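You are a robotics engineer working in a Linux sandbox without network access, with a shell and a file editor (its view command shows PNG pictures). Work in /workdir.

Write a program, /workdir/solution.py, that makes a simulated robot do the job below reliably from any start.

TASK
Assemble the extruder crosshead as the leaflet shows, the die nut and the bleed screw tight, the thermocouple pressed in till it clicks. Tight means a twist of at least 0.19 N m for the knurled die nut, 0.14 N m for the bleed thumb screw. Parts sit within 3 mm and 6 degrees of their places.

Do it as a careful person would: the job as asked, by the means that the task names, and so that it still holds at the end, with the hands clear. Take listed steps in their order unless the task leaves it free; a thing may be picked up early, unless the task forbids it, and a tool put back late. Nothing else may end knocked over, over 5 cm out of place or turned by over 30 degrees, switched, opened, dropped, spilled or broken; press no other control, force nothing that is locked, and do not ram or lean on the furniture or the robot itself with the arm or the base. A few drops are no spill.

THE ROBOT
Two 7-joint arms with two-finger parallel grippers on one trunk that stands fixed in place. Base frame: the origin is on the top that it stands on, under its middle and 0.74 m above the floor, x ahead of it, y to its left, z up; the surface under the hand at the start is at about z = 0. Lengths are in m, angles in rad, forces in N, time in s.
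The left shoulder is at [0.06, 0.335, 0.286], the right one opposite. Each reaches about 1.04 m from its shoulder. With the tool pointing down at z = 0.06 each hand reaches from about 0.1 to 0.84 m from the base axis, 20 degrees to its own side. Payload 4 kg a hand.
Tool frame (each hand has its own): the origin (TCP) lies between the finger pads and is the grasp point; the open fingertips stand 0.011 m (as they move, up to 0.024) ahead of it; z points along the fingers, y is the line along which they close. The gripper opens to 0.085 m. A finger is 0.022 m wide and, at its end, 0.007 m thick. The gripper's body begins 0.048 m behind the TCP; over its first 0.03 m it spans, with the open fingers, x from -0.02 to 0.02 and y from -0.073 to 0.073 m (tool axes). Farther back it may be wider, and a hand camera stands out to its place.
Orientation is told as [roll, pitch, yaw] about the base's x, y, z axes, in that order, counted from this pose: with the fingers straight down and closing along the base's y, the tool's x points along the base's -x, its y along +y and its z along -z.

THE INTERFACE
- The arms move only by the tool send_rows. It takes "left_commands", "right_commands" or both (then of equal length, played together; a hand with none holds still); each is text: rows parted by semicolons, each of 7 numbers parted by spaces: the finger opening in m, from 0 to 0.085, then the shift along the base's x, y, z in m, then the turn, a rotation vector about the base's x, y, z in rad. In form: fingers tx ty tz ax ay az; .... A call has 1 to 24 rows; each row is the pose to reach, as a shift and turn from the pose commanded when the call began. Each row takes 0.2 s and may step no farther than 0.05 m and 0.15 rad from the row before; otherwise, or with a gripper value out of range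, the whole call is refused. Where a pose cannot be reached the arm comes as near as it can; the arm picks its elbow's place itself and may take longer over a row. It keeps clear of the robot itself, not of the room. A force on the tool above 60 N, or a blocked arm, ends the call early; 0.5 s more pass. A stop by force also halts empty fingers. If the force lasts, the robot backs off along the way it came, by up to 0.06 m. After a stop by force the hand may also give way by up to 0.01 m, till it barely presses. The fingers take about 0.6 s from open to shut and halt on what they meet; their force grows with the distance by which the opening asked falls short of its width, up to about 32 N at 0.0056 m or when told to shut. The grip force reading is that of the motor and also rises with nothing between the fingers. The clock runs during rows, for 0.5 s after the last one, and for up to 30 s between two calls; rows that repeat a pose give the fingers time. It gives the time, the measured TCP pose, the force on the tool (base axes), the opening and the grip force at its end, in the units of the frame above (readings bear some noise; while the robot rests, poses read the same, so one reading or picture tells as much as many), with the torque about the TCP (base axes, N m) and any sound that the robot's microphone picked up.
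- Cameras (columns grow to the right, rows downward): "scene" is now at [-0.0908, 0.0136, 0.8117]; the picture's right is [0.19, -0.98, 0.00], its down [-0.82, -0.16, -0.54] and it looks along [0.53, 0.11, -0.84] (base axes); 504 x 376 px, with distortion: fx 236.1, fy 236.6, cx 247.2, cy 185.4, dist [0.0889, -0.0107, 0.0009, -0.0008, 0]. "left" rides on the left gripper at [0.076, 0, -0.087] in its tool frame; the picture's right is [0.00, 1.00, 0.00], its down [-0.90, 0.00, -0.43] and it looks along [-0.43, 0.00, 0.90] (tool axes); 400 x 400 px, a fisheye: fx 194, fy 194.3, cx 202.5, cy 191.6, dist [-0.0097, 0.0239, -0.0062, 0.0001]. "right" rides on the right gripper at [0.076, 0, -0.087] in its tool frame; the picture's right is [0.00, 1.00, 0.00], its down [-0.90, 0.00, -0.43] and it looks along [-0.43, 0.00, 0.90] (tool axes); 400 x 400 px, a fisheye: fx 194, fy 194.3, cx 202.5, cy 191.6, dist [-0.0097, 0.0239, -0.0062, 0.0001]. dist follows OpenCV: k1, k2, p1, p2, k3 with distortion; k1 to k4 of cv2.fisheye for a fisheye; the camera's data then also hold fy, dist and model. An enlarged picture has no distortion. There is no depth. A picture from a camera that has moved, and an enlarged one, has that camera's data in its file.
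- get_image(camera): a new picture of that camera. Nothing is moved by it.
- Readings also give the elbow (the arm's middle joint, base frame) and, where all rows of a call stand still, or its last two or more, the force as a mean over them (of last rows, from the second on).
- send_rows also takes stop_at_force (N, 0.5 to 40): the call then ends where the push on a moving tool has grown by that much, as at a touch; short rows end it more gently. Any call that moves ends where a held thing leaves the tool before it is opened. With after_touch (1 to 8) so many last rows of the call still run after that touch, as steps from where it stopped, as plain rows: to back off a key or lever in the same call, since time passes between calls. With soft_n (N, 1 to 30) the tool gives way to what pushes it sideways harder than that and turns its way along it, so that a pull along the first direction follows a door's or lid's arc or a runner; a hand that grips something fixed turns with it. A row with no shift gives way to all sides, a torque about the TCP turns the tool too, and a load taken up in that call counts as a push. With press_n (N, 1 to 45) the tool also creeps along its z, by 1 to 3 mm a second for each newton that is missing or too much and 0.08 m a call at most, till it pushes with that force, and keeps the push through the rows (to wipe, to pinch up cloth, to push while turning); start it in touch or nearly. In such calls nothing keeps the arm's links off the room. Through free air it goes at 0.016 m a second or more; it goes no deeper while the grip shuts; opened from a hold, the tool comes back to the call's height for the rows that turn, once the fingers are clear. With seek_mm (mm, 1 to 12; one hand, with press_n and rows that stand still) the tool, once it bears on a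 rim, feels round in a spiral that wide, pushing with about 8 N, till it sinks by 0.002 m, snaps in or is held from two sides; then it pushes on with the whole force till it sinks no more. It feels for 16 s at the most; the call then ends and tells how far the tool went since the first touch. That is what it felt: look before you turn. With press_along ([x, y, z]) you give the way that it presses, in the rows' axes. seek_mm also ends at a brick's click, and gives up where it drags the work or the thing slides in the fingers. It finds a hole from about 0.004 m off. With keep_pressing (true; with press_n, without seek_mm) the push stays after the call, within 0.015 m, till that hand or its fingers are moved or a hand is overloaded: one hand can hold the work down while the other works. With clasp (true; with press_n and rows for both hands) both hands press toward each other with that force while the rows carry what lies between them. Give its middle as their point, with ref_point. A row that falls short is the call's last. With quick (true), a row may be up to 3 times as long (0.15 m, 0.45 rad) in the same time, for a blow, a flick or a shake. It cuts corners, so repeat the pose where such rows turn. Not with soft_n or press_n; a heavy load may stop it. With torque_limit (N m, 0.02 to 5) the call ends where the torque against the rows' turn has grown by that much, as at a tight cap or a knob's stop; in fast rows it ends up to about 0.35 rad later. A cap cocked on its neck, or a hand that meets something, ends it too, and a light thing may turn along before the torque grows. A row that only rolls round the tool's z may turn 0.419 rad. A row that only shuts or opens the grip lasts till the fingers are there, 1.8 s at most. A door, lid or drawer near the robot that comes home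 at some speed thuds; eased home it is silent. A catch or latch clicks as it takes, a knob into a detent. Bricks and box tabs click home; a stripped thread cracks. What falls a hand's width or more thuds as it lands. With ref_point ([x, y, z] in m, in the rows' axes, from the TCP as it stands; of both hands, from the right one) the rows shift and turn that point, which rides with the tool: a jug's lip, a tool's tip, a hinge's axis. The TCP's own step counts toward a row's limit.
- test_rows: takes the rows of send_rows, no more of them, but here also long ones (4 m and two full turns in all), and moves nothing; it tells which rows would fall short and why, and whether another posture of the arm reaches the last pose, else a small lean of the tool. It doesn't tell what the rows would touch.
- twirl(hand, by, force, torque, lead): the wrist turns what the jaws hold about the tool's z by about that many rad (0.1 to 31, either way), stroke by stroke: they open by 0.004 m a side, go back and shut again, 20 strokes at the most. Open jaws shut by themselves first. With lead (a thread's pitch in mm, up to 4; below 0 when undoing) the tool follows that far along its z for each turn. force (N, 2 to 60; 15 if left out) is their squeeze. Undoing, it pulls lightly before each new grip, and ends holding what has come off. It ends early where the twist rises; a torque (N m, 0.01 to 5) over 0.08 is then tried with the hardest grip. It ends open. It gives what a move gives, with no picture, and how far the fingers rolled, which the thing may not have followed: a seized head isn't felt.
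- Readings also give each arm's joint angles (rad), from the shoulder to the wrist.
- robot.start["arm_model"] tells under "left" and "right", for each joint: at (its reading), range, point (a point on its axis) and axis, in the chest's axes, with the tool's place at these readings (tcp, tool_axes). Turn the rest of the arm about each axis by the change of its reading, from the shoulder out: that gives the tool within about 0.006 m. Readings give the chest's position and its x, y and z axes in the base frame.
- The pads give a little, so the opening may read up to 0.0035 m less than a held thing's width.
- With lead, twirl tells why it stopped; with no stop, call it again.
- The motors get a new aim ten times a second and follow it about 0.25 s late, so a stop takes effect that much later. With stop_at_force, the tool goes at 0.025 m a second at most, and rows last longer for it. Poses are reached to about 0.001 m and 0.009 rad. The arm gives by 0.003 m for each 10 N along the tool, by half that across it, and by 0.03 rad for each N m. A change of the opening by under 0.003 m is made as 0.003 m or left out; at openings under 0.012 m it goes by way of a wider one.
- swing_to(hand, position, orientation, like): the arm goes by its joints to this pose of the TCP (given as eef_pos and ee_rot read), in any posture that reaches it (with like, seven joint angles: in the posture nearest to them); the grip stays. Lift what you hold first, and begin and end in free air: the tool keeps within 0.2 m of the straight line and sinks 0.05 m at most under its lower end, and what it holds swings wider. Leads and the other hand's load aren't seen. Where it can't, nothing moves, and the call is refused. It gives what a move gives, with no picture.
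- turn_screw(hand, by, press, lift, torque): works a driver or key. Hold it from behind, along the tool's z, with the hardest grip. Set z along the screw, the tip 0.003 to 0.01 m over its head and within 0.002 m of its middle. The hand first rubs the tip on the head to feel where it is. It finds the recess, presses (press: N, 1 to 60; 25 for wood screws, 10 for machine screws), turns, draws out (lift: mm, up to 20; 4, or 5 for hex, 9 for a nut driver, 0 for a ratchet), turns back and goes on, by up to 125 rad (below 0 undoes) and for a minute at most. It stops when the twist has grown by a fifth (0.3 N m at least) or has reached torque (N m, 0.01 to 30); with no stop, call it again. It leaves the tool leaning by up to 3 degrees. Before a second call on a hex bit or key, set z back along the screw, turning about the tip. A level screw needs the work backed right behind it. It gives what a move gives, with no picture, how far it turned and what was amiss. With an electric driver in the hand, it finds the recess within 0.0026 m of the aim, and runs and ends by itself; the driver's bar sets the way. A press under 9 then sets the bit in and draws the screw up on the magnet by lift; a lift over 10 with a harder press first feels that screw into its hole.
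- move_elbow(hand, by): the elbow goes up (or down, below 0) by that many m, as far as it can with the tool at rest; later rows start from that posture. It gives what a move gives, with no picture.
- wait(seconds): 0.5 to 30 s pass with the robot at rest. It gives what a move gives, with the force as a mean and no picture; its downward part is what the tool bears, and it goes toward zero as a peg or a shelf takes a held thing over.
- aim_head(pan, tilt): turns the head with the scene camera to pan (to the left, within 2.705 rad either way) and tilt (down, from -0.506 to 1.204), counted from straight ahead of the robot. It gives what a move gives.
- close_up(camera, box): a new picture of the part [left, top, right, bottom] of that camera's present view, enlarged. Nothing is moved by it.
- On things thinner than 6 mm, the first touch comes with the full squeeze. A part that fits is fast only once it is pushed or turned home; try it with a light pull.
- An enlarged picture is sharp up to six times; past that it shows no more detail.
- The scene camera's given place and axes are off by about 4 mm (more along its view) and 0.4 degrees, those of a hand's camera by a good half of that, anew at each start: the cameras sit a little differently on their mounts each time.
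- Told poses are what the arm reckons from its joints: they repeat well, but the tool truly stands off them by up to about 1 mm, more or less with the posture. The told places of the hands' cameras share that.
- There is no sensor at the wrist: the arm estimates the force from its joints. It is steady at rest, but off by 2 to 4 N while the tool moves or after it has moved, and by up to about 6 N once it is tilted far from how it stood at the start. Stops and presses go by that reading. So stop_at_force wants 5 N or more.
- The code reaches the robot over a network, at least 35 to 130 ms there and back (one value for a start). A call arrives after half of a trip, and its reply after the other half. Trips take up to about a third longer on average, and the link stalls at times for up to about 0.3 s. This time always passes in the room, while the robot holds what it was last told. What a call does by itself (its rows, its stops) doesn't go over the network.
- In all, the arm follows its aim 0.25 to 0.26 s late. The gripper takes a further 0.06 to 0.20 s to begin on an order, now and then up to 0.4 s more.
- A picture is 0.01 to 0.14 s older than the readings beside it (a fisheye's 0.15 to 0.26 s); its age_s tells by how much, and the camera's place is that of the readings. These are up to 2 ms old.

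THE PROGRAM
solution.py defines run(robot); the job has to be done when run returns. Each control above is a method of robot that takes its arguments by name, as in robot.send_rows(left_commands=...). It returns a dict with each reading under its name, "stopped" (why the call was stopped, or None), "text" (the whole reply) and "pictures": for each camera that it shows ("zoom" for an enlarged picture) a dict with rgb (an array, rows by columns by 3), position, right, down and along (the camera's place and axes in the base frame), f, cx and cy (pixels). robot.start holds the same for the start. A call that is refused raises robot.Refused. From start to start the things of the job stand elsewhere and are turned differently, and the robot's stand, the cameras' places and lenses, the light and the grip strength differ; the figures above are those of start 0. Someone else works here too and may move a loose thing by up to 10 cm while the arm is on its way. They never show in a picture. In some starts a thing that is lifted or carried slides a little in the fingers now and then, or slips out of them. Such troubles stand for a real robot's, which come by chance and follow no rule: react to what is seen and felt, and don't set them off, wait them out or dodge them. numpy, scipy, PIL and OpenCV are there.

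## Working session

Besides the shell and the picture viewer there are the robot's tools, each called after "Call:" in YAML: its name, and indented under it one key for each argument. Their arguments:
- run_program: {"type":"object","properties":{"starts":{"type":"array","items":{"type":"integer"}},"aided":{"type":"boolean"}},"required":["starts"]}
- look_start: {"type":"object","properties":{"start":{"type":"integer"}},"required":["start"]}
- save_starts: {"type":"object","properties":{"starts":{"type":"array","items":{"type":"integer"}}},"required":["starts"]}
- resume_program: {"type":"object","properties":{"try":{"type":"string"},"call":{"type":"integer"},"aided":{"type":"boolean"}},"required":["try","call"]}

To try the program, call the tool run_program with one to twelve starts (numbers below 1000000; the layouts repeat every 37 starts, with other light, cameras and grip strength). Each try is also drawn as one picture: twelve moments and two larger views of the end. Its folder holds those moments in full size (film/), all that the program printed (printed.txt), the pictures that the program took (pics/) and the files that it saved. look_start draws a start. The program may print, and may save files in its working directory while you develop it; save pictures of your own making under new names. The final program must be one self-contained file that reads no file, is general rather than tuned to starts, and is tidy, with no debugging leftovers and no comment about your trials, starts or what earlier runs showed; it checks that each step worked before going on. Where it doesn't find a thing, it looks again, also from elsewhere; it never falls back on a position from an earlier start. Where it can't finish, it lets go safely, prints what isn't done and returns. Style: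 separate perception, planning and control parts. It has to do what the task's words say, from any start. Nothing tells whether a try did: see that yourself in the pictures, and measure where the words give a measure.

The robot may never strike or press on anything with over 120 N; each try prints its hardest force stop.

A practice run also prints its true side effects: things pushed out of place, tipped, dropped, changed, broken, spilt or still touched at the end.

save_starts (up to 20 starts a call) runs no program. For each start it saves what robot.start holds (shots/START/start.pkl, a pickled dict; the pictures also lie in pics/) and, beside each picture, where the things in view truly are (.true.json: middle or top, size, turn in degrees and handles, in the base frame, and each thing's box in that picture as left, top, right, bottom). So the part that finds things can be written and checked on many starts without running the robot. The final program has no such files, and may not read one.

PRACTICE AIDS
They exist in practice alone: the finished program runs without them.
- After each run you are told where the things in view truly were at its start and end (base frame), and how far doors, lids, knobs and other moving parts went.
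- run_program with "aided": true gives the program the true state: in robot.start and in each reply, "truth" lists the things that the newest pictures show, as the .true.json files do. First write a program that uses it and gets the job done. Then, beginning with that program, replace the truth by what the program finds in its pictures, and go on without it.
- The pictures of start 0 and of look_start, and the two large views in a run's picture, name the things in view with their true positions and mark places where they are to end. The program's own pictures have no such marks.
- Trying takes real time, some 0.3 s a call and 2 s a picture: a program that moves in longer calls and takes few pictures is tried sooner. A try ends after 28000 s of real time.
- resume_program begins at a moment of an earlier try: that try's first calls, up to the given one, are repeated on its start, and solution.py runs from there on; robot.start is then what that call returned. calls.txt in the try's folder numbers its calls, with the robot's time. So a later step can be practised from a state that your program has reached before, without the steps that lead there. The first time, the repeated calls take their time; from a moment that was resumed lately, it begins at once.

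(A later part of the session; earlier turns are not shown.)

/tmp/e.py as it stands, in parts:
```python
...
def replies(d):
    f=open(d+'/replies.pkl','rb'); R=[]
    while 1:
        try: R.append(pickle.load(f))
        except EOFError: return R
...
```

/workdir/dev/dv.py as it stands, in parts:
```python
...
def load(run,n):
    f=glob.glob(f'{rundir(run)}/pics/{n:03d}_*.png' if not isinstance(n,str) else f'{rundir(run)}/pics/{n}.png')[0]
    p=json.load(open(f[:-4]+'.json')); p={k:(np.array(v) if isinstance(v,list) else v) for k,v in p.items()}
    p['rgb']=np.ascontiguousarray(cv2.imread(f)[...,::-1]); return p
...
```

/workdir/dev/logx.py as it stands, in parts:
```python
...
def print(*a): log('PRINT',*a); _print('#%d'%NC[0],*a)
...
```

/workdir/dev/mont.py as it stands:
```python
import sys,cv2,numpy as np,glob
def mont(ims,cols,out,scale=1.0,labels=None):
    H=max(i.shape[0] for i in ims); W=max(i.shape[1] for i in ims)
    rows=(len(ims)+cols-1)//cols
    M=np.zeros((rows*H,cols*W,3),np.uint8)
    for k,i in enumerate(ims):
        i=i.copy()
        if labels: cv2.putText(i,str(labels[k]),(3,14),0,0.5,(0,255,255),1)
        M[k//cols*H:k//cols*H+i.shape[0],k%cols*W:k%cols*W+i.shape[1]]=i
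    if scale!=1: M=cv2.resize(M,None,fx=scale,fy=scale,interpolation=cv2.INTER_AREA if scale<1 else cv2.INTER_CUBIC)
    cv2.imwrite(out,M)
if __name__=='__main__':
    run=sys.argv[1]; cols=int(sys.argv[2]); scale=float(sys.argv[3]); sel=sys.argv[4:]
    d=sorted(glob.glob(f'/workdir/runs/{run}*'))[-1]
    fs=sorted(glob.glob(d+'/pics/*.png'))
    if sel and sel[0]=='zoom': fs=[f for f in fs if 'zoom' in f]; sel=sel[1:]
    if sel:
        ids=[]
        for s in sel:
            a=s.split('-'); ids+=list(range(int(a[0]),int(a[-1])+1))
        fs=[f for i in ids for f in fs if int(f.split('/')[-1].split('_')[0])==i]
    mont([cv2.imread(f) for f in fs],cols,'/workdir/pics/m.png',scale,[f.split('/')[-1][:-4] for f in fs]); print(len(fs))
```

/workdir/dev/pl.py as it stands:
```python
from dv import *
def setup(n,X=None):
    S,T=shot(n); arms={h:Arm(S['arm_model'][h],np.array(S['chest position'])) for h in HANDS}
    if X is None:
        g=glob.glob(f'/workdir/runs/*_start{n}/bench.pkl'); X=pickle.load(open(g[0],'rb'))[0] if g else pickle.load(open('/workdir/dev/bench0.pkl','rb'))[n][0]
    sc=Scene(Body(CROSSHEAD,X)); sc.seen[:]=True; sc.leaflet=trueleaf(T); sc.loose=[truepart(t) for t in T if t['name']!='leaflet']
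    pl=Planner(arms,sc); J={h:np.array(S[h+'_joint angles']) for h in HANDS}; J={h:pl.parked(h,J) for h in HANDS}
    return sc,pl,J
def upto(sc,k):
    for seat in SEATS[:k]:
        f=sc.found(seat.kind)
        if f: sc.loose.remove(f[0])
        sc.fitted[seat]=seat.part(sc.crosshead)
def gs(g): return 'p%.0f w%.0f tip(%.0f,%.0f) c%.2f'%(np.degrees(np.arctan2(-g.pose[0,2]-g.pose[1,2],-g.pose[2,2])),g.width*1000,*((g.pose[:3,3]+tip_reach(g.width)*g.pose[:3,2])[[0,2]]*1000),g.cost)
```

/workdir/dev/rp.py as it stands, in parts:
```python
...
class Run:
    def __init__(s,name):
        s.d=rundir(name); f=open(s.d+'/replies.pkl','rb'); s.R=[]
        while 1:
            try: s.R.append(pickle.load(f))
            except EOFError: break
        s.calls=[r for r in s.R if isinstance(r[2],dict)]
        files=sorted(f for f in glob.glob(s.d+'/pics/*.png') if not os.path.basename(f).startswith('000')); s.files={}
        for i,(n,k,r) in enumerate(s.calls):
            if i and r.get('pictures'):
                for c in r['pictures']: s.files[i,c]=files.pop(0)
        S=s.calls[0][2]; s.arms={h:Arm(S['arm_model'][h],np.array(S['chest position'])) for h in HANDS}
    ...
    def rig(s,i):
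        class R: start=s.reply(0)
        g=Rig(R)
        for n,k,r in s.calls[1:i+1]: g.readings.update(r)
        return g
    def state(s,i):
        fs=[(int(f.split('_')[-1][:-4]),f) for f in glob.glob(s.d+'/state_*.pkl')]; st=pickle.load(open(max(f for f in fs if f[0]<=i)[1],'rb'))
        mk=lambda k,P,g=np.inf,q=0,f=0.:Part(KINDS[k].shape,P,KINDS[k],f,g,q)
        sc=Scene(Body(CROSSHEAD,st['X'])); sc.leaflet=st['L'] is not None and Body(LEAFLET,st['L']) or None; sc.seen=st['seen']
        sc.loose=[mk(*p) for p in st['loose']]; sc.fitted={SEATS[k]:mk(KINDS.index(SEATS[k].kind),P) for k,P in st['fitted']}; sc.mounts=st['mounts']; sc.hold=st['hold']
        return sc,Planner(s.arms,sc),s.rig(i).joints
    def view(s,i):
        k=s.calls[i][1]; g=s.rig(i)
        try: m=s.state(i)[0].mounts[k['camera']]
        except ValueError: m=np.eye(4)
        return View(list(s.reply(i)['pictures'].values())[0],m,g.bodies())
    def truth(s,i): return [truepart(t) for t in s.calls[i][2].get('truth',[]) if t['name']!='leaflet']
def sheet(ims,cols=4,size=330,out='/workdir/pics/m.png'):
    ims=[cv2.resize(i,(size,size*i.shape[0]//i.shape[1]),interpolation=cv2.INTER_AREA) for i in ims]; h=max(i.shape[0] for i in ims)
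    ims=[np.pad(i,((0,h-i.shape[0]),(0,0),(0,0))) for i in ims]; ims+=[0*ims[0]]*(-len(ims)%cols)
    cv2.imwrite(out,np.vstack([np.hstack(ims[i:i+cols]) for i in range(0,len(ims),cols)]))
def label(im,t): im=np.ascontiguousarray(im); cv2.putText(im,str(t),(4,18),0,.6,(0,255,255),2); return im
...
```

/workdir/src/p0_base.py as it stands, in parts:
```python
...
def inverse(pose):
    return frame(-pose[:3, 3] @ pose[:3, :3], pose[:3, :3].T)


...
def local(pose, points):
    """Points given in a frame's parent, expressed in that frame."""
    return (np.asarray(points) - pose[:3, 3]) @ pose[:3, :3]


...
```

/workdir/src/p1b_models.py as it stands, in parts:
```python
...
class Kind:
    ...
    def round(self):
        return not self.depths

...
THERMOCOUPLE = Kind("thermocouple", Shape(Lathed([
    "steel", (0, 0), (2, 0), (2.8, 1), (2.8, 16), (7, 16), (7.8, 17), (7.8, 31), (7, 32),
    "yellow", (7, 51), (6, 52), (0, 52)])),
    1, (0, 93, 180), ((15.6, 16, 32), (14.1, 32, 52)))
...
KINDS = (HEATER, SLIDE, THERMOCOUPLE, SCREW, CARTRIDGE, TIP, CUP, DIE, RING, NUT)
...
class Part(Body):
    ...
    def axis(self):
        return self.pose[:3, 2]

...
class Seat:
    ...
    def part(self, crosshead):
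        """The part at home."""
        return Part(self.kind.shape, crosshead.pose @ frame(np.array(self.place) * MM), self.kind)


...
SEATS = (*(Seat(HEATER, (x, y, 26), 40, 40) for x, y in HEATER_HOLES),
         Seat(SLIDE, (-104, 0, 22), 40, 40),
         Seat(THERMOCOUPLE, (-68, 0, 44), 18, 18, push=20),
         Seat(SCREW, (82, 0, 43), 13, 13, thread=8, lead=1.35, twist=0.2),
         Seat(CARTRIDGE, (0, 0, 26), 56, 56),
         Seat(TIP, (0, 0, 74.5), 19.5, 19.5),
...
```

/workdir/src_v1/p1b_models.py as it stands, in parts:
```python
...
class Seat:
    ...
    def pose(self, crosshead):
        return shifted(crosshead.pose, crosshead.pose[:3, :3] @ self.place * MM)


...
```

```bash
cd /workdir; sed -n 420,450p runs/013_start4/log.txt | cut -c1-220; echo ...; sed -n 895,985p runs/013_start4/log.txt | grep -v "^  #.*send_rows\|close_up\|measure_cross" | cut -c1-200 | head -40; grep -n "snap\|click" runs/013_start4/log.txt | head; ls runs/013_start4; python3 - <<'E'
import pickle
f=open('/workdir/runs/013_start4/replies.pkl','rb'); R=[]
while 1:
    try: R.append(pickle.load(f))
    except EOFError: break
T=[r for r in R if r[0]=='twirl']
print(T[5][2]['text']); print([k for k in T[5][2]])
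E
```

```text
  #261 582.4 send_rows r {'stop_at_force': 10} [456.9  49.3  87. ] w38.1 F [-0.5 -0.1 -1.5] q [ 0.43  0.88 -0.62  1.41  0.55  1.03  1.72]
  #262 591.8 twirl r {'by': 3.141592653589793, 'force': 15, 'torque': 0.2, 'lead': 1.35} [458.6  49.4  86.3] w38.1 F [-0.6  1.   0. ] q [ 0.85  0.79  0.16  1.42 -0.14  0.94 -0.92]
      | fingers rolled: 3.142
      | strokes: 2
  #263 595.4 send_rows r  [457.3  49.7 109.1] w38.1 F [-1.2  0.2 -1. ] q [ 0.62  0.77 -0.25  1.4   0.22  1.    0.39]
  #264 close_up {'camera': 'right', 'box': [100, 110, 302, 312]}
    measure_crosshead 0.1s [-0.6  0.5  0.2]/[ 0.1 -0.   0. ]
    measure_seated 0.1s bleed screw [-0.  -0.   0.6]/[ 0.1 -0.  -0. ] sup 0.90
  #265 599.0 send_rows r  [458.   49.3 108.5] w38.1 F [-1.3  0.  -1.2] q [ 0.42  0.86 -0.65  1.39  0.55  1.08  1.73]
  #266 600.5 send_rows r {'stop_at_force': 10} [457.6  50.2  86.1] w38.1 F [ 0.1  0.6 -0.9] q [ 0.43  0.89 -0.63  1.4   0.56  1.03  1.71]
  #267 617.4 twirl r {'by': 3.141592653589793, 'force': 15, 'torque': 0.2, 'lead': 1.35} [457.8  49.6  85.2] w38.1 F [ 0.7  0.9 -0.8] q [ 0.67  0.8  -0.15  1.42  0.13  0.93  0.07]
      | fingers rolled: 2.496
      | strokes: 3
      | stopped: the twist at the wrist rose to the torque asked for
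  #268 619.1 send_rows r  [457.9  49.1 108.2] w38.1 F [-1.   0.6 -1.5] q [ 0.61  0.77 -0.26  1.4   0.21  0.99  0.39]
  #269 close_up {'camera': 'right', 'box': [99, 110, 302, 313]}
    measure_crosshead 0.1s [0.2 0.7 0.1]/[ 0.1 -0.   0. ]
    measure_seated 0.1s bleed screw [-0.1 -0.   0. ]/[ 0.2 -0.2 -0. ] sup 0.86
  #270 622.7 send_rows r  [457.5  49.4 108.2] w38.1 F [-0.8  0.5 -0.2] q [ 0.42  0.86 -0.65  1.4   0.55  1.07  1.72]
  #271 624.2 send_rows r {'stop_at_force': 10} [456.2  49.9  85.5] w38.1 F [-1.5 -0.3 -1.1] q [ 0.43  0.89 -0.63  1.41  0.56  1.03  1.71]
  #272 635.7 twirl r {'by': 3.141592653589793, 'force': 15, 'torque': 0.2, 'lead': 1.35} [456.1  49.8  85.7] w38.4 F [-0.5 -0.1 -1. ] q [ 0.43  0.89 -0.63  1.41  0.56  1.03  1.69]
      | fingers rolled: 0.017
      | strokes: 2
      | stopped: the twist at the wrist rose to the torque asked for
  #273 639.1 send_rows r  [457.8  50.1 108.8] w38.4 F [-0.3  0.5 -0.8] q [ 0.62  0.77 -0.26  1.4   0.21  1.    0.39]
  #274 close_up {'camera': 'right', 'box': [100, 111, 301, 313]}
    measure_crosshead 0.1s [-0.4  0.7 -0.1]/[ 0.1 -0.   0.1]
    measure_seated 0.1s bleed screw [-0.  -0.   0.1]/[ 0.2 -0.  -0. ] sup 0.86
  #275 641.5 send_rows r  [457.   49.5 183.6] w38.4 F [-1.   0.5 -1.5] q [ 0.61  0.69 -0.28  1.3   0.19  1.18  0.42]
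===== flow cartridge #275 cpu 72s mem 182MB
    leg 2.4s cart[362 -29  34] t0 q1.86 right pitch 0 w30 lvl 60 lean 0 cost 1.9 to seat
...
    measure_seated 0.0s bleed screw [-0.  -0.   0.2]/[ 0.  -0.1 -0. ] sup 0.84
STRIP bleed screw 0.6400000000000001
    measure_seated 0.0s bleed screw [-0.  -0.   0.3]/[ 0.1 -0.1 -0. ] sup 0.84
  #530 1307.6 twirl r {'by': 3.141592653589793, 'force': 15, 'torque': 0.6400000000000001, 'lead': 1.35} [458.   49.7  85.8] w38.4 F [-0.1  0.4 -0.4] q [ 0.92  0.79  0.28  1.44 -0.24  0.94 -1.36]
      | fingers rolled: 3.142
      | strokes: 2
    measure_seated 0.1s bleed screw [-0.  -0.   0.2]/[ 0.1 -0.1 -0. ] sup 0.82
  #535 1326.8 twirl r {'by': 3.141592653589793, 'force': 15, 'torque': 0.6400000000000001, 'lead': 1.35} [457.9  49.6  85.4] w38.4 F [ 0.1 -0.6 -0.9] q [ 0.92  0.8   0.29  1.43 -0.26  0.95 -1.35]
      | fingers rolled: 3.142
      | strokes: 2
    measure_seated 0.0s bleed screw [-0.  -0.   0.1]/[ 0.1 -0.  -0. ] sup 0.81
  #540 1346.0 twirl r {'by': 3.141592653589793, 'force': 15, 'torque': 0.6400000000000001, 'lead': 1.35} [458.2  49.7  85.7] w38.4 F [-0.6 -0.6 -1.1] q [ 0.91  0.8   0.27  1.43 -0.23  0.96 -1.37]
      | fingers rolled: 3.142
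      | strokes: 2
    measure_seated 0.1s bleed screw [-0.  -0.   0.2]/[ 0.1 -0.1 -0. ] sup 0.83
  #545 1365.2 twirl r {'by': 3.141592653589793, 'force': 15, 'torque': 0.6400000000000001, 'lead': 1.35} [459.2  49.5  85.5] w38.4 F [-0.1 -1.  -1.8] q [ 0.92  0.8   0.28  1.43 -0.25  0.96 -1.35]
      | fingers rolled: 3.142
      | strokes: 2
    measure_seated 0.1s bleed screw [-0.  -0.   0.2]/[ 0.1 -0.1 -0. ] sup 0.85
  #550 1384.5 twirl r {'by': 3.141592653589793, 'force': 15, 'torque': 0.6400000000000001, 'lead': 1.35} [458.1  49.4  85.1] w38.4 F [-0.3  0.6 -1.2] q [ 0.92  0.8   0.28  1.43 -0.24  0.95 -1.36]
      | fingers rolled: 3.142
      | strokes: 2
    measure_seated 0.0s bleed screw [-0.  -0.   0.1]/[ 0.1 -0.1 -0. ] sup 0.87
  #555 1403.8 twirl r {'by': 3.141592653589793, 'force': 15, 'torque': 0.6400000000000001, 'lead': 1.35} [457.5  49.6  85.4] w38.4 F [-1.1  0.  -1.6] q [ 0.92  0.79  0.29  1.44 -0.26  0.95 -1.35]
      | fingers rolled: 3.142
      | strokes: 2
    measure_seated 0.1s bleed screw [-0.1 -0.   0.2]/[ 0.1 -0.1 -0. ] sup 0.86
  #560 1423.0 twirl r {'by': 3.141592653589793, 'force': 15, 'torque': 0.6400000000000001, 'lead': 1.35} [458.8  49.9  85.9] w38.4 F [-0.8  0.3 -1.2] q [ 0.91  0.79  0.27  1.43 -0.23  0.95 -1.36]
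      | fingers rolled: 3.142
      | strokes: 2
    measure_seated 0.0s bleed screw [-0.  -0.1  0.2]/[ 0.1 -0.  -0. ] sup 0.86
  #565 1442.2 twirl r {'by': 3.141592653589793, 'force': 15, 'torque': 0.6400000000000001, 'lead': 1.35} [457.5  50.3  85.4] w38.4 F [ 0.4  0.1 -2.4] q [ 0.92  0.8   0.28  1.43 -0.25  0.96 -1.35]
      | fingers rolled: 3.142
      | strokes: 2
    measure_seated 0.1s bleed screw [-0.  -0.   0.2]/[ 0.1 -0.1 -0. ] sup 0.83
  #569 1537.5 twirl r {'by': -31, 'lead': -1.35} [433.1  23.2  76.1] w0.0 F [-0.2  0.1 -0.4] q [ 0.67  0.75 -0.14  1.56  0.11  0.86 -0.01]
      | fingers rolled: -9.617
      | strokes: 5
      | stopped: the grip shut on nothing
STRIPPED the bleed screw stays 0.2 mm above its seat
288:      | heard: snap
calls.txt
film
film.png
log.txt
pics
printed.txt
replies.pkl
solution.py
state_101.pkl
state_105.pkl
state_109.pkl
state_11.pkl
state_111.pkl
state_115.pkl
state_120.pkl
state_123.pkl
state_127.pkl
state_130.pkl
state_132.pkl
state_136.pkl
state_139.pkl
state_14.pkl
state_143.pkl
state_147.pkl
state_151.pkl
state_160.pkl
state_163.pkl
state_167.pkl
state_171.pkl
state_173.pkl
state_177.pkl
state_182.pkl
state_189.pkl
state_19.pkl
state_192.pkl
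state_196.pkl
state_199.pkl
state_201.pkl
state_205.pkl
state_209.pkl
state_214.pkl
state_219.pkl
state_22.pkl
state_224.pkl
state_229.pkl
state_234.pkl
state_239.pkl
state_244.pkl
state_249.pkl
state_25.pkl
state_254.pkl
state_259.pkl
state_264.pkl
state_269.pkl
state_27.pkl
state_274.pkl
state_278.pkl
state_281.pkl
state_285.pkl
state_288.pkl
state_290.pkl
state_294.pkl
state_298.pkl
state_301.pkl
state_305.pkl
state_308.pkl
state_31.pkl
state_310.pkl
state_314.pkl
state_319.pkl
state_32.pkl
state_322.pkl
state_326.pkl
state_329.pkl
state_33.pkl
state_331.pkl
state_335.pkl
state_338.pkl
state_34.pkl
state_341.pkl
state_345.pkl
state_348.pkl
state_35.pkl
state_350.pkl
state_354.pkl
state_357.pkl
state_36.pkl
state_360.pkl
state_364.pkl
state_367.pkl
state_369.pkl
state_37.pkl
state_373.pkl
state_376.pkl
state_379.pkl
state_383.pkl
state_386.pkl
state_388.pkl
state_392.pkl
state_395.pkl
state_40.pkl
state_400.pkl
state_405.pkl
state_410.pkl
state_415.pkl
state_420.pkl
state_425.pkl
state_43.pkl
state_430.pkl
state_435.pkl
state_440.pkl
state_446.pkl
state_451.pkl
state_456.pkl
state_460.pkl
state_465.pkl
state_47.pkl
state_470.pkl
state_474.pkl
state_479.pkl
state_484.pkl
state_489.pkl
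state_494.pkl
state_499.pkl
state_50.pkl
state_504.pkl
state_509.pkl
state_513.pkl
state_518.pkl
state_52.pkl
state_523.pkl
state_527.pkl
state_532.pkl
state_537.pkl
state_542.pkl
state_547.pkl
state_552.pkl
state_557.pkl
state_56.pkl
state_562.pkl
state_567.pkl
state_59.pkl
state_62.pkl
state_66.pkl
state_69.pkl
state_71.pkl
state_75.pkl
state_79.pkl
state_8.pkl
state_82.pkl
state_86.pkl
state_89.pkl
state_91.pkl
state_95.pkl
state_98.pkl
time_s: 501.4
left_eef_pos: [0.3096, 0.5391, 0.6095]
left_ee_rot: [0.522, -0.391, -0.284]
left_wrist_force: [3.9, -2.7, -5.0]
left_mean force: [3.86, -2.72, -4.95]
left_moment: [0.43, 0.18, 0.27]
left_width: 0.0225
left_grip_force: 0.2
left_joint angles: [-0.703, -0.298, -0.002, 1.299, -0.002, 1.501, -2.26]
left_elbow: [-0.0378, 0.2539, 0.688]
right_eef_pos: [0.4579, 0.0497, 0.0891]
right_ee_rot: [-0.005, -0.002, 2.88]
right_wrist_force: [-0.9, 0.8, -0.2]
right_mean force: [-0.87, 0.75, -0.19]
right_moment: [-0.06, -0.03, 0.08]
right_width: 0.0381
right_grip_force: 0.1
right_joint angles: [0.848, 0.78, 0.161, 1.431, -0.145, 0.939, -0.909]
right_elbow: [0.2599, -0.1109, 0.584]
chest position: [-0.0002, -0.0001, 0.2857]
chest axes: [[1.0, 0.0, 0.0], [0.0, 1.0, 0.0], [0.0, 0.0, 1.0]]
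head pan, tilt: [0.072, 0.883]
fingers rolled: 3.142
strokes: 2
['stopped', 'text', 'time_s', 'left_eef_pos', 'left_ee_rot', 'left_wrist_force', 'left_mean force', 'left_moment', 'left_width', 'left_grip_force', 'left_joint angles', 'left_elbow', 'right_eef_pos', 'right_ee_rot', 'right_wrist_force', 'right_mean force', 'right_moment', 'right_width', 'right_grip_force', 'right_joint angles', 'right_elbow', 'chest position', 'chest axes', 'head pan, tilt', 'fingers rolled', 'strokes', 'truth', 'pictures']
```

```bash
cd /workdir; for n in 13 14 18 29; do echo == $n; L=$(grep -n "no clear way" runs/013_start$n/log.txt | head -1 | cut -d: -f1); sed -n "$((L-7)),$((L+1))p" runs/013_start$n/log.txt | cut -c1-200; done
```

```text
== 13
  #104 200.7 send_rows l  [505.2  85.7  94.4] w25.5 F [ 0.1 -0.1  0.8] q [ 0.49  0.7  -0.01  1.59  0.    0.86 -0.5 ]
  #105 202.6 send_rows l  [505.4  85.9 169. ] w25.5 F [-1.2  0.3 -0.9] q [ 0.49  0.59 -0.01  1.5   0.    1.05 -0.5 ]
  #106 close_up {'camera': 'left', 'box': [132, 108, 274, 250]}
    measure_crosshead 0.1s [-0.4  0.1 -1.7]/[0.  0.2 0.1]
    measure_seated 0.1s cartridge heater [ 0.  -0.   0.7]/[ 0.   0.1 -0. ] sup 0.88
===== cartridge heater #106 cpu 65s mem 184MB
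    leg 1.6s heat[-16 403   8] t87 q1.98 left pitch 135 w17 lvl 60 lean 48 cost 5.0 to heat[310  50   8] t87 q0.00
PRINT Fitting the cartridge heater: the left arm has no clear way.
    leg 1.7s heat[-16 403   8] t87 q1.98 left pitch 135 w17 lvl 60 lean 48 cost 5.0 to heat[310  50   8] t87 q0.00
== 14
  #112 close_up {'camera': 'left', 'box': [132, 105, 277, 251]}
    measure_crosshead 0.1s [-0.5 -0.9 -0. ]/[-0.  0.  0.]
    measure_seated 0.1s cartridge heater [0.1 0.1 0.1]/[-0.2  0.3 -0. ] sup 0.89
===== cartridge heater #112 cpu 58s mem 181MB
    leg 1.8s heat[ 36 155  33] t0 q2.36 right pitch 15 w17 lvl 49 lean 15 cost 2.4 to seat
  #113 221.2 swing_to l  [495.5 213.9 405. ] w25.5 F [-1.2 -2.6  1. ] q [ 0.05  0.    0.06 -0.   -0.01  0.    0.01]
  #114 224.5 swing_to l  [309.8 539.1 610. ] w25.5 F [ 1.  -2.4  0.4] q [ 0.01  0.    0.01 -0.   -0.   -0.    0.  ]
PRINT Fitting the cartridge heater: the right arm has no clear way.
    leg 1.6s heat[ 36 155  33] t0 q2.36 right pitch 15 w17 lvl 49 lean 15 cost 2.4 to seat
== 18
  #136 243.2 send_rows l  [250.1  88.   89.9] w48.3 F [ 0.6  0.  -0.4] q [ 0.58  0.61 -0.64  2.04  0.57  0.94 -0.02]
  #137 245.2 send_rows l  [249.5  88.1 168.4] w48.1 F [-0.2  1.7 -0.9] q [ 0.51  0.45 -0.72  1.95  0.43  1.14  0.13]
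  #138 close_up {'camera': 'left', 'box': [128, 87, 276, 235]}
    measure_crosshead 0.1s [ 0.1 -0.7  0. ]/[-0. -0. -0.]
    measure_seated 0.1s screen slide [-0.  -0.  -0.4]/[0.  0.1 0. ] sup 0.71
===== thermocouple #138 cpu 39s mem 181MB
    leg 0.8s ther[ 90 198   8] t92 q1.19 left pitch 45 w14 lvl 39 lean 48 cost 5.7 to seat
PRINT Fitting the thermocouple: the left arm has no clear way.
    leg 0.4s ther[ 90 198   8] t92 q1.19 left pitch 45 w14 lvl 39 lean 48 cost 5.7 to seat
== 29
  #149 close_up {'camera': 'left', 'box': [122, 60, 282, 220]}
    measure_crosshead 0.1s [-0.1  0.1  0.1]/[-0.   0.  -0.1]
    measure_seated 0.2s screen slide [ 0.  -0.  -0.5]/[ 0.1  0.2 -0. ] sup 0.78
===== thermocouple #149 cpu 68s mem 186MB
    leg 0.6s ther[204 101   8] t92 q1.30 right pitch 60 w14 lvl 40 lean 33 cost 7.4 to seat
  #150 265.1 swing_to l  [456.4 266.  380.3] w48.4 F [-1.5 -0.9 -0.4] q [ 0.01  0.    0.02 -0.   -0.01  0.    0.  ]
  #151 268.0 swing_to l  [309.3 538.6 610.4] w48.4 F [-0.8 -1.  -1.1] q [ 0.04  0.    0.02 -0.    0.02  0.   -0.01]
PRINT Fitting the thermocouple: the right arm has no clear way.
    leg 0.4s ther[204 101   8] t92 q1.30 right pitch 60 w14 lvl 40 lean 33 cost 7.4 to seat
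```

```bash
cd /workdir; for n in 3 12; do echo == $n; L=$(grep -n "===== thermo" runs/013_start$n/log.txt | head -1 | cut -d: -f1); M=$(grep -n "does not sit in its place" runs/013_start$n/log.txt | head -1 | cut -d: -f1); sed -n "$((M-42)),$((M))p" runs/013_start$n/log.txt | grep -v "swing_to\|close_up"| cut -c1-170; done
```

```text
== 3
  #173 328.9 send_rows r {'stop_at_force': 10} [308.6 499.7  30.1] w25.2 F [ 0.7 -2.2  1.4] q [ 1.29  1.29  0.    0.65  0.04  0.62 -0.08]
  #174 330.2 send_rows r  [308.6 499.7  30. ] w14.0 F [ 0.8 -2.6  1.6] q [ 1.29  1.29  0.    0.65  0.04  0.62 -0.08]
  #175 332.4 send_rows r  [309.  499.7 129.7] w14.0 F [ 0.4 -2.2  1.6] q [ 1.29  1.18 -0.    0.58  0.04  0.81 -0.07]
    measure_held 0.1s [6.8 0.4 2. ]/[ -0.1 -20.    0. ] sup 0.65
  #179 339.5 send_rows r  [218.6 254.2 154.4] w14.0 F [ 0.2 -0.8  0.6] q [ 0.98  0.98 -0.01  1.01 -0.65  1.44 -1.07]
    measure_held 0.1s [-0.1 -0.4 -0. ]/[ 0.1  0.  -0.1] sup 0.69
    measure_crosshead 0.0s [0.  0.  0.4]/[ 0. -0. -0.]
  #181 341.9 send_rows r {'stop_at_force': 8} [219.4 253.  124.8] w14.0 F [ 0.3 -1.7  0.9] q [ 0.98  1.02 -0.02  1.03 -0.65  1.4  -1.03]
    measure_held 0.1s [-0.   0.1  0.1]/[ 0.  -0.1 -0. ] sup 0.78
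    measure_crosshead 0.1s [-0.2 -0.1  0.4]/[-0. -0.  0.]
  #183 343.6 send_rows r {'stop_at_force': 8} [218.2 254.3 116.4] w14.0 F [ 0.8 -1.8  1.2] q [ 0.98  1.03 -0.02  1.03 -0.65  1.39 -1.04]
      | stopped in row 3 (right hand): the force on the tool changed by as much as was asked; the commanded pose now lies on the row's line, as far along as the tool got
  #184 357.0 send_rows r {'press_n': 10, 'seek_mm': 4, 'press_along': [0, 0, -1]} [230.8 252.7 100.9] w14.0 F [ 0.4 -1.9  3.4] q [ 0.98  1.04 -0.01  1.04 -0.63  1.34 -1.0
      | the right tool went since the first touch: [0.0122, -0.0017, -0.0152]
      | stopped in row 3 (right hand): it sank and bears again, or is held from two sides; the commanded pose is now the measured one
    lower 0.4s thermocouple 1.5
  #185 358.1 send_rows r  [230.7 252.7 100.7] w22.8 F [ 0.1 -1.9  2.4] q [ 0.98  1.04 -0.01  1.04 -0.63  1.34 -1.02]
  #186 359.9 send_rows r  [231.2 252.8 154.9] w22.4 F [ 0.4 -2.5 -0.3] q [ 0.98  0.97 -0.01  1.   -0.62  1.43 -1.08]
    measure_crosshead 0.1s [ 0.1 -0.1  0.4]/[-0. -0.  0.]
    measure_seated 0.1s thermocouple [-0.  -0.   4.5]/[ 0.  -0.1  0. ] sup 0.27
  #189 364.1 send_rows r  [209.9 260.8 173.1] w85.2 F [ 0.8 -2.6  0.7] q [ 1.33  0.82  0.01  1.04  0.    1.27 -0.97]
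    measure_crosshead 0.1s [-0.3 -0.2  0.1]/[ 0. -0.  0.]
    measure_seated 0.1s thermocouple [0.1 0.  8.4]/[-0.1  0.3 -0. ] sup 0.26
  #192 371.0 send_rows r  [202.8 249.  173.4] w85.2 F [ 0.1 -2.9  2.5] q [ 1.53  0.82  0.44  1.1  -0.32  1.3  -2.52]
    measure_crosshead 0.1s [-0.3 -0.3  0.5]/[-0.1 -0.  -0. ]
    measure_seated 0.1s thermocouple [-0.   0.1 14.1]/[-0.3 -0.2  0. ] sup 0.43
  #196 381.8 send_rows r  [212.3 238.6 171.1] w85.2 F [ 1.5 -0.5  1.8] q [ 1.49  0.67  0.55  1.5   2.36 -1.   -1.69]
    measure_crosshead 0.1s [0.1 0.2 0.3]/[-0.1  0.   0. ]
    measure_seated 0.0s thermocouple [-0.1  0.  21. ]/[-0. -0.  0.] sup 0.31
PRINT Fitting the thermocouple: it does not sit in its place.
== 12
  #208 432.3 send_rows l  [  64.2  102.8 1074.4] w14.0 F [ 1.3 -2.2  0.2] q [ 2.68 -0.68  0.23  1.33 -1.83 -0.24  1.6 ]
  #209 434.5 send_rows l  [ 205.3  158.4 1067.5] w14.0 F [ 2.2 -2.5 -1.2] q [ 2.73 -0.86  0.15  1.26 -1.89 -0.47  1.84]
  #210 437.5 send_rows l  [  95.1   27.3 1108.2] w14.0 F [ 2.5 -2.4 -0.4] q [ 2.31 -0.44  0.33  1.19 -1.36 -0.15  1.36]
  #211 442.3 send_rows l  [ 278.6 -233.   890.3] w14.0 F [-0.9 -2.6 -0.7] q [ 1.36  0.04  0.33  1.1  -0.9   0.39  0.68]
  #214 449.1 send_rows l  [ 163.6 -100.4  157.7] w14.0 F [2.7 1.2 0.6] q [ 1.1   0.82 -0.02  1.28 -0.31  1.56 -0.5 ]
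    measure_held 0.1s [-0.3  0.1 -0.2]/[-0.1 -0.2  0. ] sup 0.56
    measure_crosshead 0.1s [ 0.1 -0.3  0.4]/[-0. -0. -0.]
  #216 451.6 send_rows l {'stop_at_force': 8} [ 164.  -100.2  127. ] w14.0 F [3.3 2.1 0.3] q [ 1.1   0.86 -0.02  1.31 -0.31  1.49 -0.48]
    measure_held 0.1s [0.  0.3 0. ]/[-0.1  0.2  0.1] sup 0.74
    measure_crosshead 0.1s [-0.1 -0.4  0.3]/[-0.  -0.   0.1]
  #218 453.4 send_rows l {'stop_at_force': 8} [ 162.9 -100.1  120.7] w14.0 F [3.5 3.3 2. ] q [ 1.1   0.87 -0.02  1.32 -0.31  1.48 -0.48]
      | stopped in row 2 (left hand): the force on the tool changed by as much as was asked; the commanded pose now lies on the row's line, as far along as the tool got
  #219 470.6 send_rows l {'press_n': 10, 'seek_mm': 4, 'press_along': [0, 0, -1]} [160.  -97.5 110.4] w14.3 F [-0.4  0.7  6.6] q [ 1.09  0.88 -0.04  1.34 -0.3   1.45 -0.4
      | the left tool went since the first touch: [-0.0031, 0.0029, -0.0104]
    lower 0.6s thermocouple 8.6
  #220 472.2 send_rows l  [160.3 -97.3 110.3] w22.4 F [1.9 2.5 0.2] q [ 1.09  0.88 -0.04  1.34 -0.3   1.45 -0.47]
  #221 474.0 send_rows l  [161.2 -95.1 154.1] w22.0 F [2.3 1.1 0.8] q [ 1.09  0.82 -0.04  1.3  -0.3   1.54 -0.5 ]
    measure_crosshead 0.1s [-0.  -0.4  0.4]/[-0. -0.  0.]
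    measure_seated 0.1s thermocouple [ 0.  -0.1 21.9]/[ 0.1  0.2 -0. ] sup 0.31
  #224 478.3 send_rows l  [157.3 -98.7 173.4] w85.1 F [ 2.   0.3 -0.7] q [ 1.35  0.44 -0.    1.75  0.01  0.94 -0.66]
    measure_crosshead 0.1s [-0.3 -0.3  0.1]/[-0.  -0.1  0. ]
    measure_seated 0.1s thermocouple [-0.   0.  10.7]/[-0.1 -0.1  0. ] sup 0.23
  #227 485.8 send_rows l  [143.  -99.2 173. ] w85.1 F [ 1.2  1.7 -0.8] q [ 1.34  0.44 -0.04  1.75  0.02  0.94  1.05]
    measure_crosshead 0.1s [-0.7  0.   0.3]/[-0.1 -0.   0.1]
    measure_seated 0.1s thermocouple [ 0.   0.  -0.3]/[0.  0.1 0. ] sup 0.23
  #230 492.3 send_rows l  [145.2 -83.9 173.4] w85.1 F [1.3 1.6 0.2] q [ 0.88  0.53 -0.71  1.77  0.4   1.    2.45]
    measure_crosshead 0.1s [-0.4  0.1 -0.3]/[-0.1  0.1 -0. ]
    measure_seated 0.1s thermocouple [-0.  0. -0.]/[-0.1 -0.1 -0. ] sup 0.16
PRINT Fitting the thermocouple: it does not sit in its place.
```

```bash
cd /workdir/dev; export OMP_NUM_THREADS=1 OPENBLAS_NUM_THREADS=1; cat > t30.py <<'E'
from rp import *
ims=[]
for name,ids in (('013_start3',(176,180,182,187)),('013_start12',(205,215,217,222))):
    r=Run(name)
    for i in ids:
        while r.calls[i][0]!='close_up': i-=1
        v=r.view(i); ims.append(label(v.rgb[...,::-1],i))
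        g=r.rig(i); h=r.calls[i][1]['camera']; sc,_,_=r.state(i+1 if r.calls[i+1][0]=='close_up' else i)
        T=[t for t in r.truth(i) if t.kind is THERMOCOUPLE]
        if T and sc.hold:
            tool=g.tool(h); est=tool@inverse(sc.hold[2]); t=T[0]
            seat=SEATS[5].part(sc.crosshead)
            print(name,i,'true foot',((t.pose[:3,3]-seat.pose[:3,3])*1000).round(1),'axis',t.axis.round(3),'est foot',((est[:3,3]-seat.pose[:3,3])*1000).round(1),est[:3,2].round(3),'tool z',tool[:3,2].round(2),'y',tool[:3,1].round(2))
sheet(ims)
E
python3 t30.py
```

```text
013_start3 176 true foot [135.7 280.7  65.4] axis [-0.787 -0.615 -0.052] est foot [124.5 289.   65.6] [-0.325 -0.944 -0.053] tool z [ 0.18  0.52 -0.84] y [ 0.95 -0.33  0.  ]
013_start3 180 true foot [-4.5  1.7 55.6] axis [ 0.333 -0.077  0.94 ] est foot [-0.4  0.6 55.4] [-0.001 -0.002  1.   ] tool z [-0.62  0.17 -0.77] y [-0.26 -0.97 -0.  ]
013_start3 182 true foot [-3.1  0.6 26.4] axis [ 0.317 -0.073  0.946] est foot [ 0.1 -0.3 25.9] [0.004 0.    1.   ] tool z [-0.62  0.17 -0.76] y [-0.26 -0.97  0.  ]
013_start12 205 true foot [-234.4  102.7   67.4] axis [-0.828  0.558 -0.052] est foot [-244.6   93.9   67.3] [-0.401  0.913 -0.082] tool z [ 0.3  -0.7  -0.65] y [-0.92 -0.4   0.01]
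013_start12 215 true foot [-2.4  0.5 55.3] axis [ 0.131 -0.085  0.988] est foot [ 0.1 -0.3 55.8] [-0.002  0.002  1.   ] tool z [-0.49  0.29 -0.82] y [-0.5  -0.86  0.  ]
013_start12 217 true foot [-1.4  0.5 24.3] axis [ 0.131 -0.085  0.988] est foot [-0.  -0.  25.5] [0.003 0.    1.   ] tool z [-0.49  0.29 -0.82] y [-0.5  -0.86  0.  ]
```

View /workdir/pics/m.png

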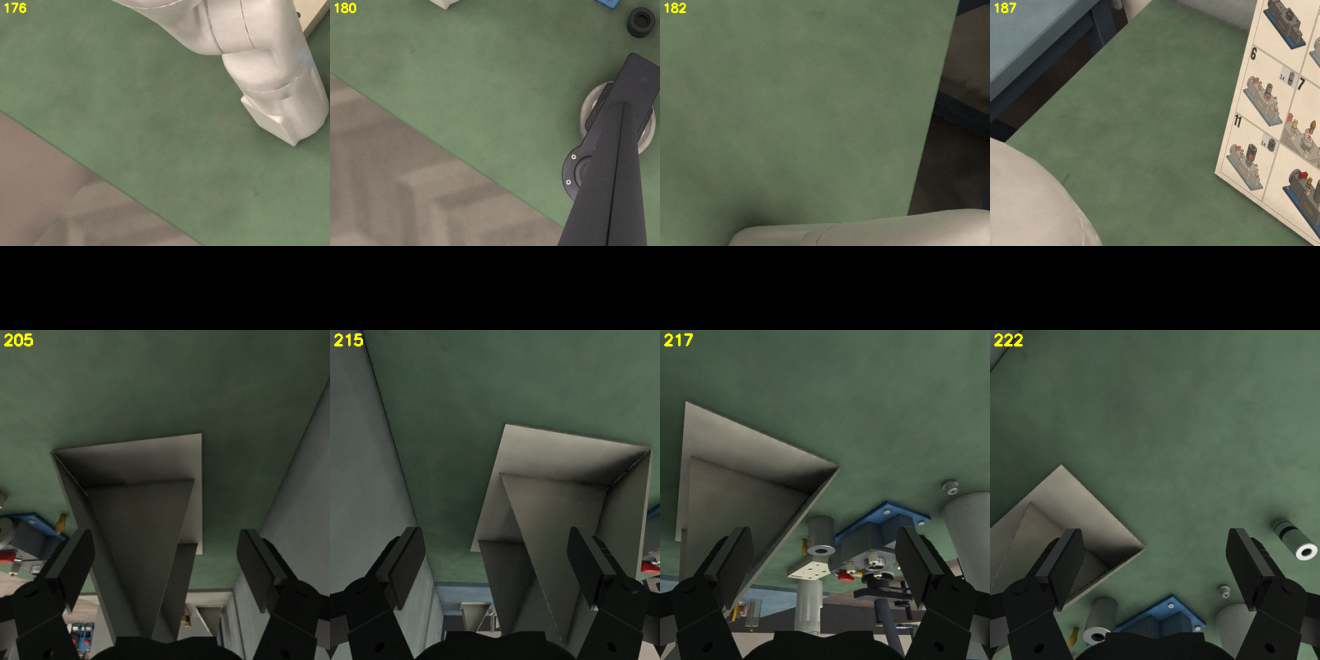

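```bash
cd /workdir; ls runs/013_start3/pics | wc -l; ls runs/013_start3/pics | head -12; ls runs/013_start3/pics | tail -3; grep -c close_up runs/013_start3/log.txt; head -5 runs/013_start3/calls.txt; ls runs/013_start4/pics | wc -l;  grep -c close_up runs/013_start4/log.txt; df -h /workdir | tail -1; du -sh runs
```

```text
1144
000_left.json
000_left.png
000_right.json
000_right.png
000_scene.json
000_scene.png
008_scene.json
008_scene.png
013_zoom.json
013_zoom.png
017_zoom.json
017_zoom.png
995_zoom.png
998_zoom.json
998_zoom.png
553
1 5.5 s swing_to
2 8.3 s swing_to
3 10.9 s swing_to
4 12.0 s aim_head
5 13.0 s wait
304
147
/dev/vda        252G  2.2G   79G   3% /
686M	runs
```

```bash
cd /workdir/dev; export OMP_NUM_THREADS=1 OPENBLAS_NUM_THREADS=1; sed -i "s|files=sorted(f for f in glob.glob(s.d+'/pics/\*.png') if not os.path.basename(f).startswith('000'))|files=sorted((f for f in glob.glob(s.d+'/pics/*.png') if not os.path.basename(f).startswith('000')),key=lambda f:int(os.path.basename(f).split('_')[0]))|" rp.py; grep -n "def truepart" -A14 dv.py pl.py | head -30; grep -n "def overlay" -A12 dv.py; sed -i 's/(205,215,217,222)/(204,215,217,222)/' t30.py; python3 t30.py >/dev/null
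```

```text
dv.py:76:def truepart(t):
dv.py-77-    for k,kind in KEY.items():
dv.py-78-        if k in t['name']:
dv.py-79-            R=turn(EZ,np.radians(t['yaw']))@turn(EY,np.radians(t['tilt'])); c=np.array(t['centre'],float)
dv.py-80-            P=frame(c-R[:,2]*kind.height/2,R)
dv.py-81-            if t['foot_top_z'][0]<0.002: P[2,3]-=placed(P,kind.shape.skin(.002))[:,2].min()
dv.py-82-            return Part(kind.shape,P,kind)
dv.py-83-def trueleaf(T):
dv.py-84-    L=[t for t in T if t['name']=='leaflet'][0]; return Body(LEAFLET,frame([*L['centre'][:2],0],turn(EZ,np.radians(L['yaw']))))
17:def overlay(view,bodies,screens=(),scale=1,gamma=0.7,crop=None):
18-    im=(255*(view.rgb[...,::-1]/255.)**gamma).astype(np.uint8); im=cv2.resize(im,None,fx=scale,fy=scale,interpolation=cv2.INTER_CUBIC); allp=[]
19-    for b in bodies:
20-        o=Outline(view,b,screens,0); off,w=o.matches()
21-        for p,f,k in zip(o.pixels,off,w):
22-            q=(p+0.5)*scale-0.5; allp.append(q); cv2.circle(im,(int(q[0]*16),int(q[1]*16)),12,(0,255,0) if abs(f)<1.3 and k>0.2 else (0,0,255),-1,cv2.LINE_AA,4)
23-    if crop and allp:
24-        a=np.array(allp); lo=np.maximum(a.min(0)-15,0).astype(int); hi=(a.max(0)+15).astype(int); im=im[lo[1]:hi[1],lo[0]:hi[0]]; k=crop/max(im.shape[:2]); im=cv2.resize(im,None,fx=k,fy=k,interpolation=cv2.INTER_AREA)
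25-    return im
26-def rectify(v,o,u,w,ur,vr,s=8,grid=5,gamma=0.7):
27-    U,V=np.meshgrid(np.arange(ur[0]*s,ur[1]*s)/s,np.arange(vr[1]*s,vr[0]*s,-1)/s)
28-    X=np.array(o)+(U[...,None]*np.array(u)+V[...,None]*np.array(w))/1000
29-    im=cv2.remap(np.ascontiguousarray(v.rgb[...,::-1]),v.project(X).astype(np.float32),None,cv2.INTER_CUBIC)
```

View /workdir/pics/m.png

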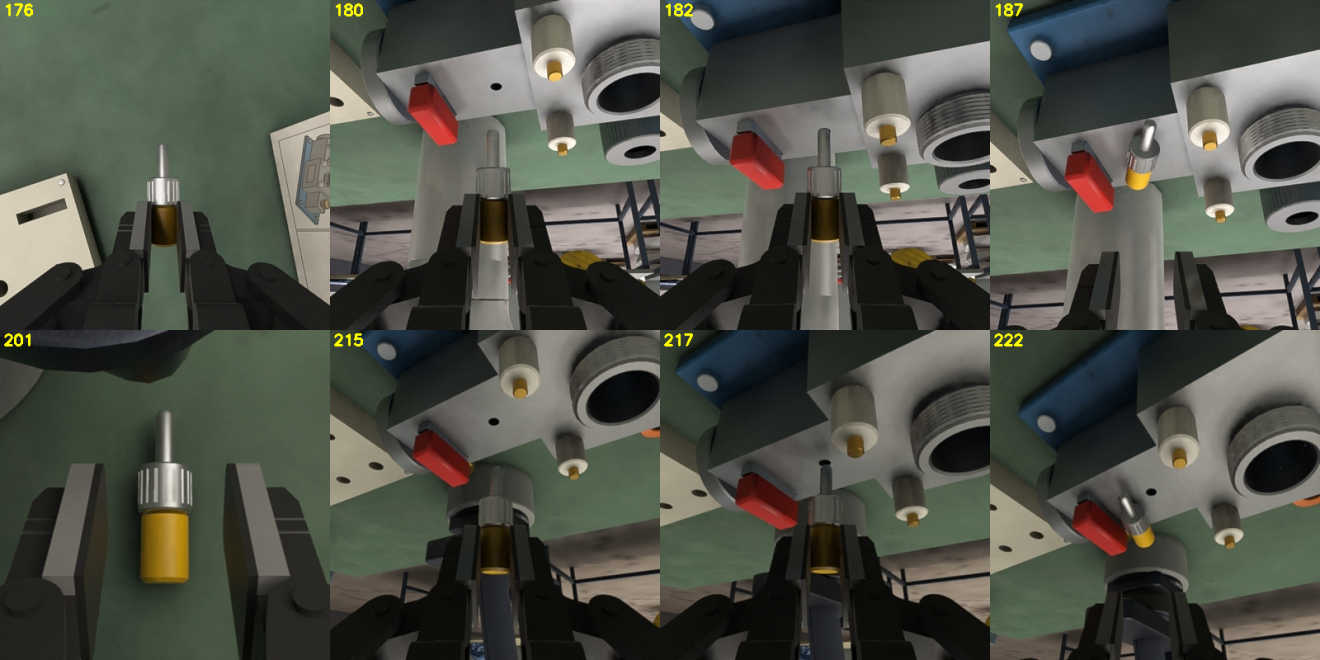

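```bash
cd /workdir/dev; export OMP_NUM_THREADS=1 OPENBLAS_NUM_THREADS=1; cat > t31.py <<'E'
"""true in-hand drift relative to the pose at take, and the estimate's error"""
from rp import *
for name in sys.argv[1:]:
    r=Run(name); prev=None
    st={int(f.split('_')[-1][:-4]):f for f in glob.glob(r.d+'/state_*.pkl')}
    for i in sorted(st):
        S=pickle.load(open(st[i],'rb')); H=S['hold']
        if not H: prev=None; continue
        h=H[0]; kind=KINDS[H[1]]
        if r.calls[i][1].get('camera')!=h: continue
        tool=r.rig(i).tool(h); est=Part(kind.shape,tool@inverse(H[2]),kind)
        T=[t for t in r.truth(i) if t.kind is kind and np.linalg.norm(t.middle-est.middle)<.04]
        if not T: continue
        t=min(T,key=lambda t:np.linalg.norm(t.middle-est.middle))
        def rel(p):
            a=p.axis@tool[:3,:3]; return np.r_[local(tool,p.middle)*1000,np.degrees(np.arctan2(a[0],-a[2]))]
        if prev is None: prev=rel(est); first=True
        d=rel(t)-prev; e=rel(est)-rel(t); d[3]=(d[3]+180)%360-180; e[3]=(e[3]+180)%360-180
        if np.abs(d[[0,2]]).max()>2 or abs(d[3])>3 or abs(e[3])>3: print(name,i,kind.name[-8:],'pitch %.0f'%prev[3],'true drift',d[[0,2,3]].round(1),'prior est err',e[[0,2,3]].round(1),'down',(-tool[2,[0,2]]).round(2))
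E
python3 t31.py $(ls ../runs | grep "^01[123]")
```

```text
012_start3 129 e heater pitch -45 true drift [ 0.8 -2.3  1.7] prior est err [ 0.  -0.  -0.8] down [0.7  0.72]
012_start6 218 mocouple pitch -90 true drift [   0.6    0.1 -176.5] prior est err [  0.1  -0.3 176.4] down [-0.05  1.  ]
012_start6 265 mocouple pitch -60 true drift [  3.2   1.8 -23.9] prior est err [-3.2 -1.8 23.9] down [-0.54  0.84]
012_start6 269 mocouple pitch -60 true drift [2.9 1.5 5.3] prior est err [-5.7  6.7 -2.2] down [0.84 0.54]
012_start6 271 mocouple pitch -60 true drift [3.7 1.1 0.3] prior est err [-6.   8.3 -3.5] down [0.89 0.46]
012_start6 275 mocouple pitch -60 true drift [ 1.7 -2.7 -2.1] prior est err [-3.7 12.3 -1.4] down [0.89 0.45]
012_start6 277 mocouple pitch -60 true drift [ 1.3 -1.9 -7.5] prior est err [-0.5  1.6 -5.7] down [0.96 0.29]
012_start6 304 ed screw pitch 0 true drift [-0.8  0.9  3.4] prior est err [-0.2 -0.7 -2. ] down [-0.03  1.  ]
012_start6 360 artridge pitch 45 true drift [ 0.1 -0.8 -7.7] prior est err [0.4 3.1 1.4] down [-0.62  0.78]
012_start6 364 artridge pitch 45 true drift [ 1.4 -0.7 -7. ] prior est err [-0.6  2.6  1.1] down [-0.63  0.78]
012_start6 366 artridge pitch 45 true drift [ 1.6 -0.2 -6.5] prior est err [-0.2  0.8  0.9] down [-0.63  0.77]
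012_start6 370 artridge pitch 45 true drift [ 0.2 -3.5 -5.9] prior est err [1.5 4.  0.5] down [-0.65  0.76]
012_start6 372 artridge pitch 45 true drift [-0.1 -4.1 -6.8] prior est err [1.5 4.  2.1] down [-0.65  0.76]
012_start6 378 artridge pitch 45 true drift [ 1.8 -3.4 -5. ] prior est err [-0.3  3.2  1.1] down [-0.66  0.75]
012_start7 116 e heater pitch 30 true drift [ 2.8 -0.2  1.8] prior est err [-4.   0.2  0. ] down [-0.53  0.85]
012_start7 118 e heater pitch 30 true drift [ 2.7 -0.3  1.3] prior est err [-3.9  0.1 -0.2] down [-0.52  0.85]
012_start7 134 en slide pitch 15 true drift [ 2.7 -0.  -0.1] prior est err [-2.7  0.   0.1] down [-0.26  0.97]
012_start7 139 en slide pitch 15 true drift [ 2.2 -0.  -0.2] prior est err [-0.9  1.4 -0.1] down [-0.26  0.97]
012_start7 159 mocouple pitch 105 true drift [0.1 0.1 2.6] prior est err [-0.3  0.7 -3.2] down [-0.2   0.98]
012_start7 176 mocouple pitch -45 true drift [ 1.   1.5 -7.6] prior est err [-1.  -1.5  7.6] down [-0.76  0.65]
012_start7 183 mocouple pitch -45 true drift [0.5 1.6 1.5] prior est err [-6.1  9.4 -9.7] down [0.8 0.6]
012_start7 276 artridge pitch 0 true drift [ 3.1 -4.1 -1.9] prior est err [-3.1  4.1  1.9] down [0.03 1.  ]
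012_start7 280 artridge pitch 0 true drift [ 3.2 -3.  -2.1] prior est err [-0.8 -0.3  0. ] down [0.04 1.  ]
012_start7 282 artridge pitch 0 true drift [ 3.3 -3.2 -2. ] prior est err [-0.7 -0.7 -0.2] down [0.03 1.  ]
013_start12 215 mocouple pitch -45 true drift [-0.2 -0.4 19.5] prior est err [-1.8  0.3 -9.2] down [0.57 0.82]
013_start12 217 mocouple pitch -45 true drift [ 0.6 -0.5 19.4] prior est err [-3.   0.2 -8.8] down [0.57 0.82]
013_start21 170 mocouple pitch 60 true drift [-0.4  1.3  3.6] prior est err [ 0.4 -1.3 -3.6] down [0.55 0.84]
013_start29 145 en slide pitch -30 true drift [-0.3 -0.5  3.3] prior est err [-0.5  0.8 -2.1] down [0.48 0.88]
013_start3 92 e heater pitch -0 true drift [-0.8 11.7 -2.1] prior est err [  0.8 -11.7   2.1] down [0. 1.]
013_start3 95 e heater pitch -0 true drift [-0.9 12.2 -1.1] prior est err [ 1.  -1.   0.9] down [0. 1.]
013_start3 97 e heater pitch -0 true drift [-0.8 11.2 -0.9] prior est err [0.8 0.3 1.2] down [-0.  1.]
013_start3 180 mocouple pitch -60 true drift [ 0.   1.1 40.1] prior est err [ -4.5   2.  -20. ] down [0.64 0.77]
013_start3 182 mocouple pitch -60 true drift [-0.1  0.5 38.8] prior est err [ -4.4   2.6 -18.8] down [0.65 0.76]
013_start4 151 mocouple pitch 120 true drift [   0.3    0.3 -164. ] prior est err [  0.8   0.3 174.1] down [-0.6  0.8]
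013_start4 167 mocouple pitch 60 true drift [ 0.8 -0.1 11.5] prior est err [ -0.8   0.1 -11.5] down [0.52 0.86]
```

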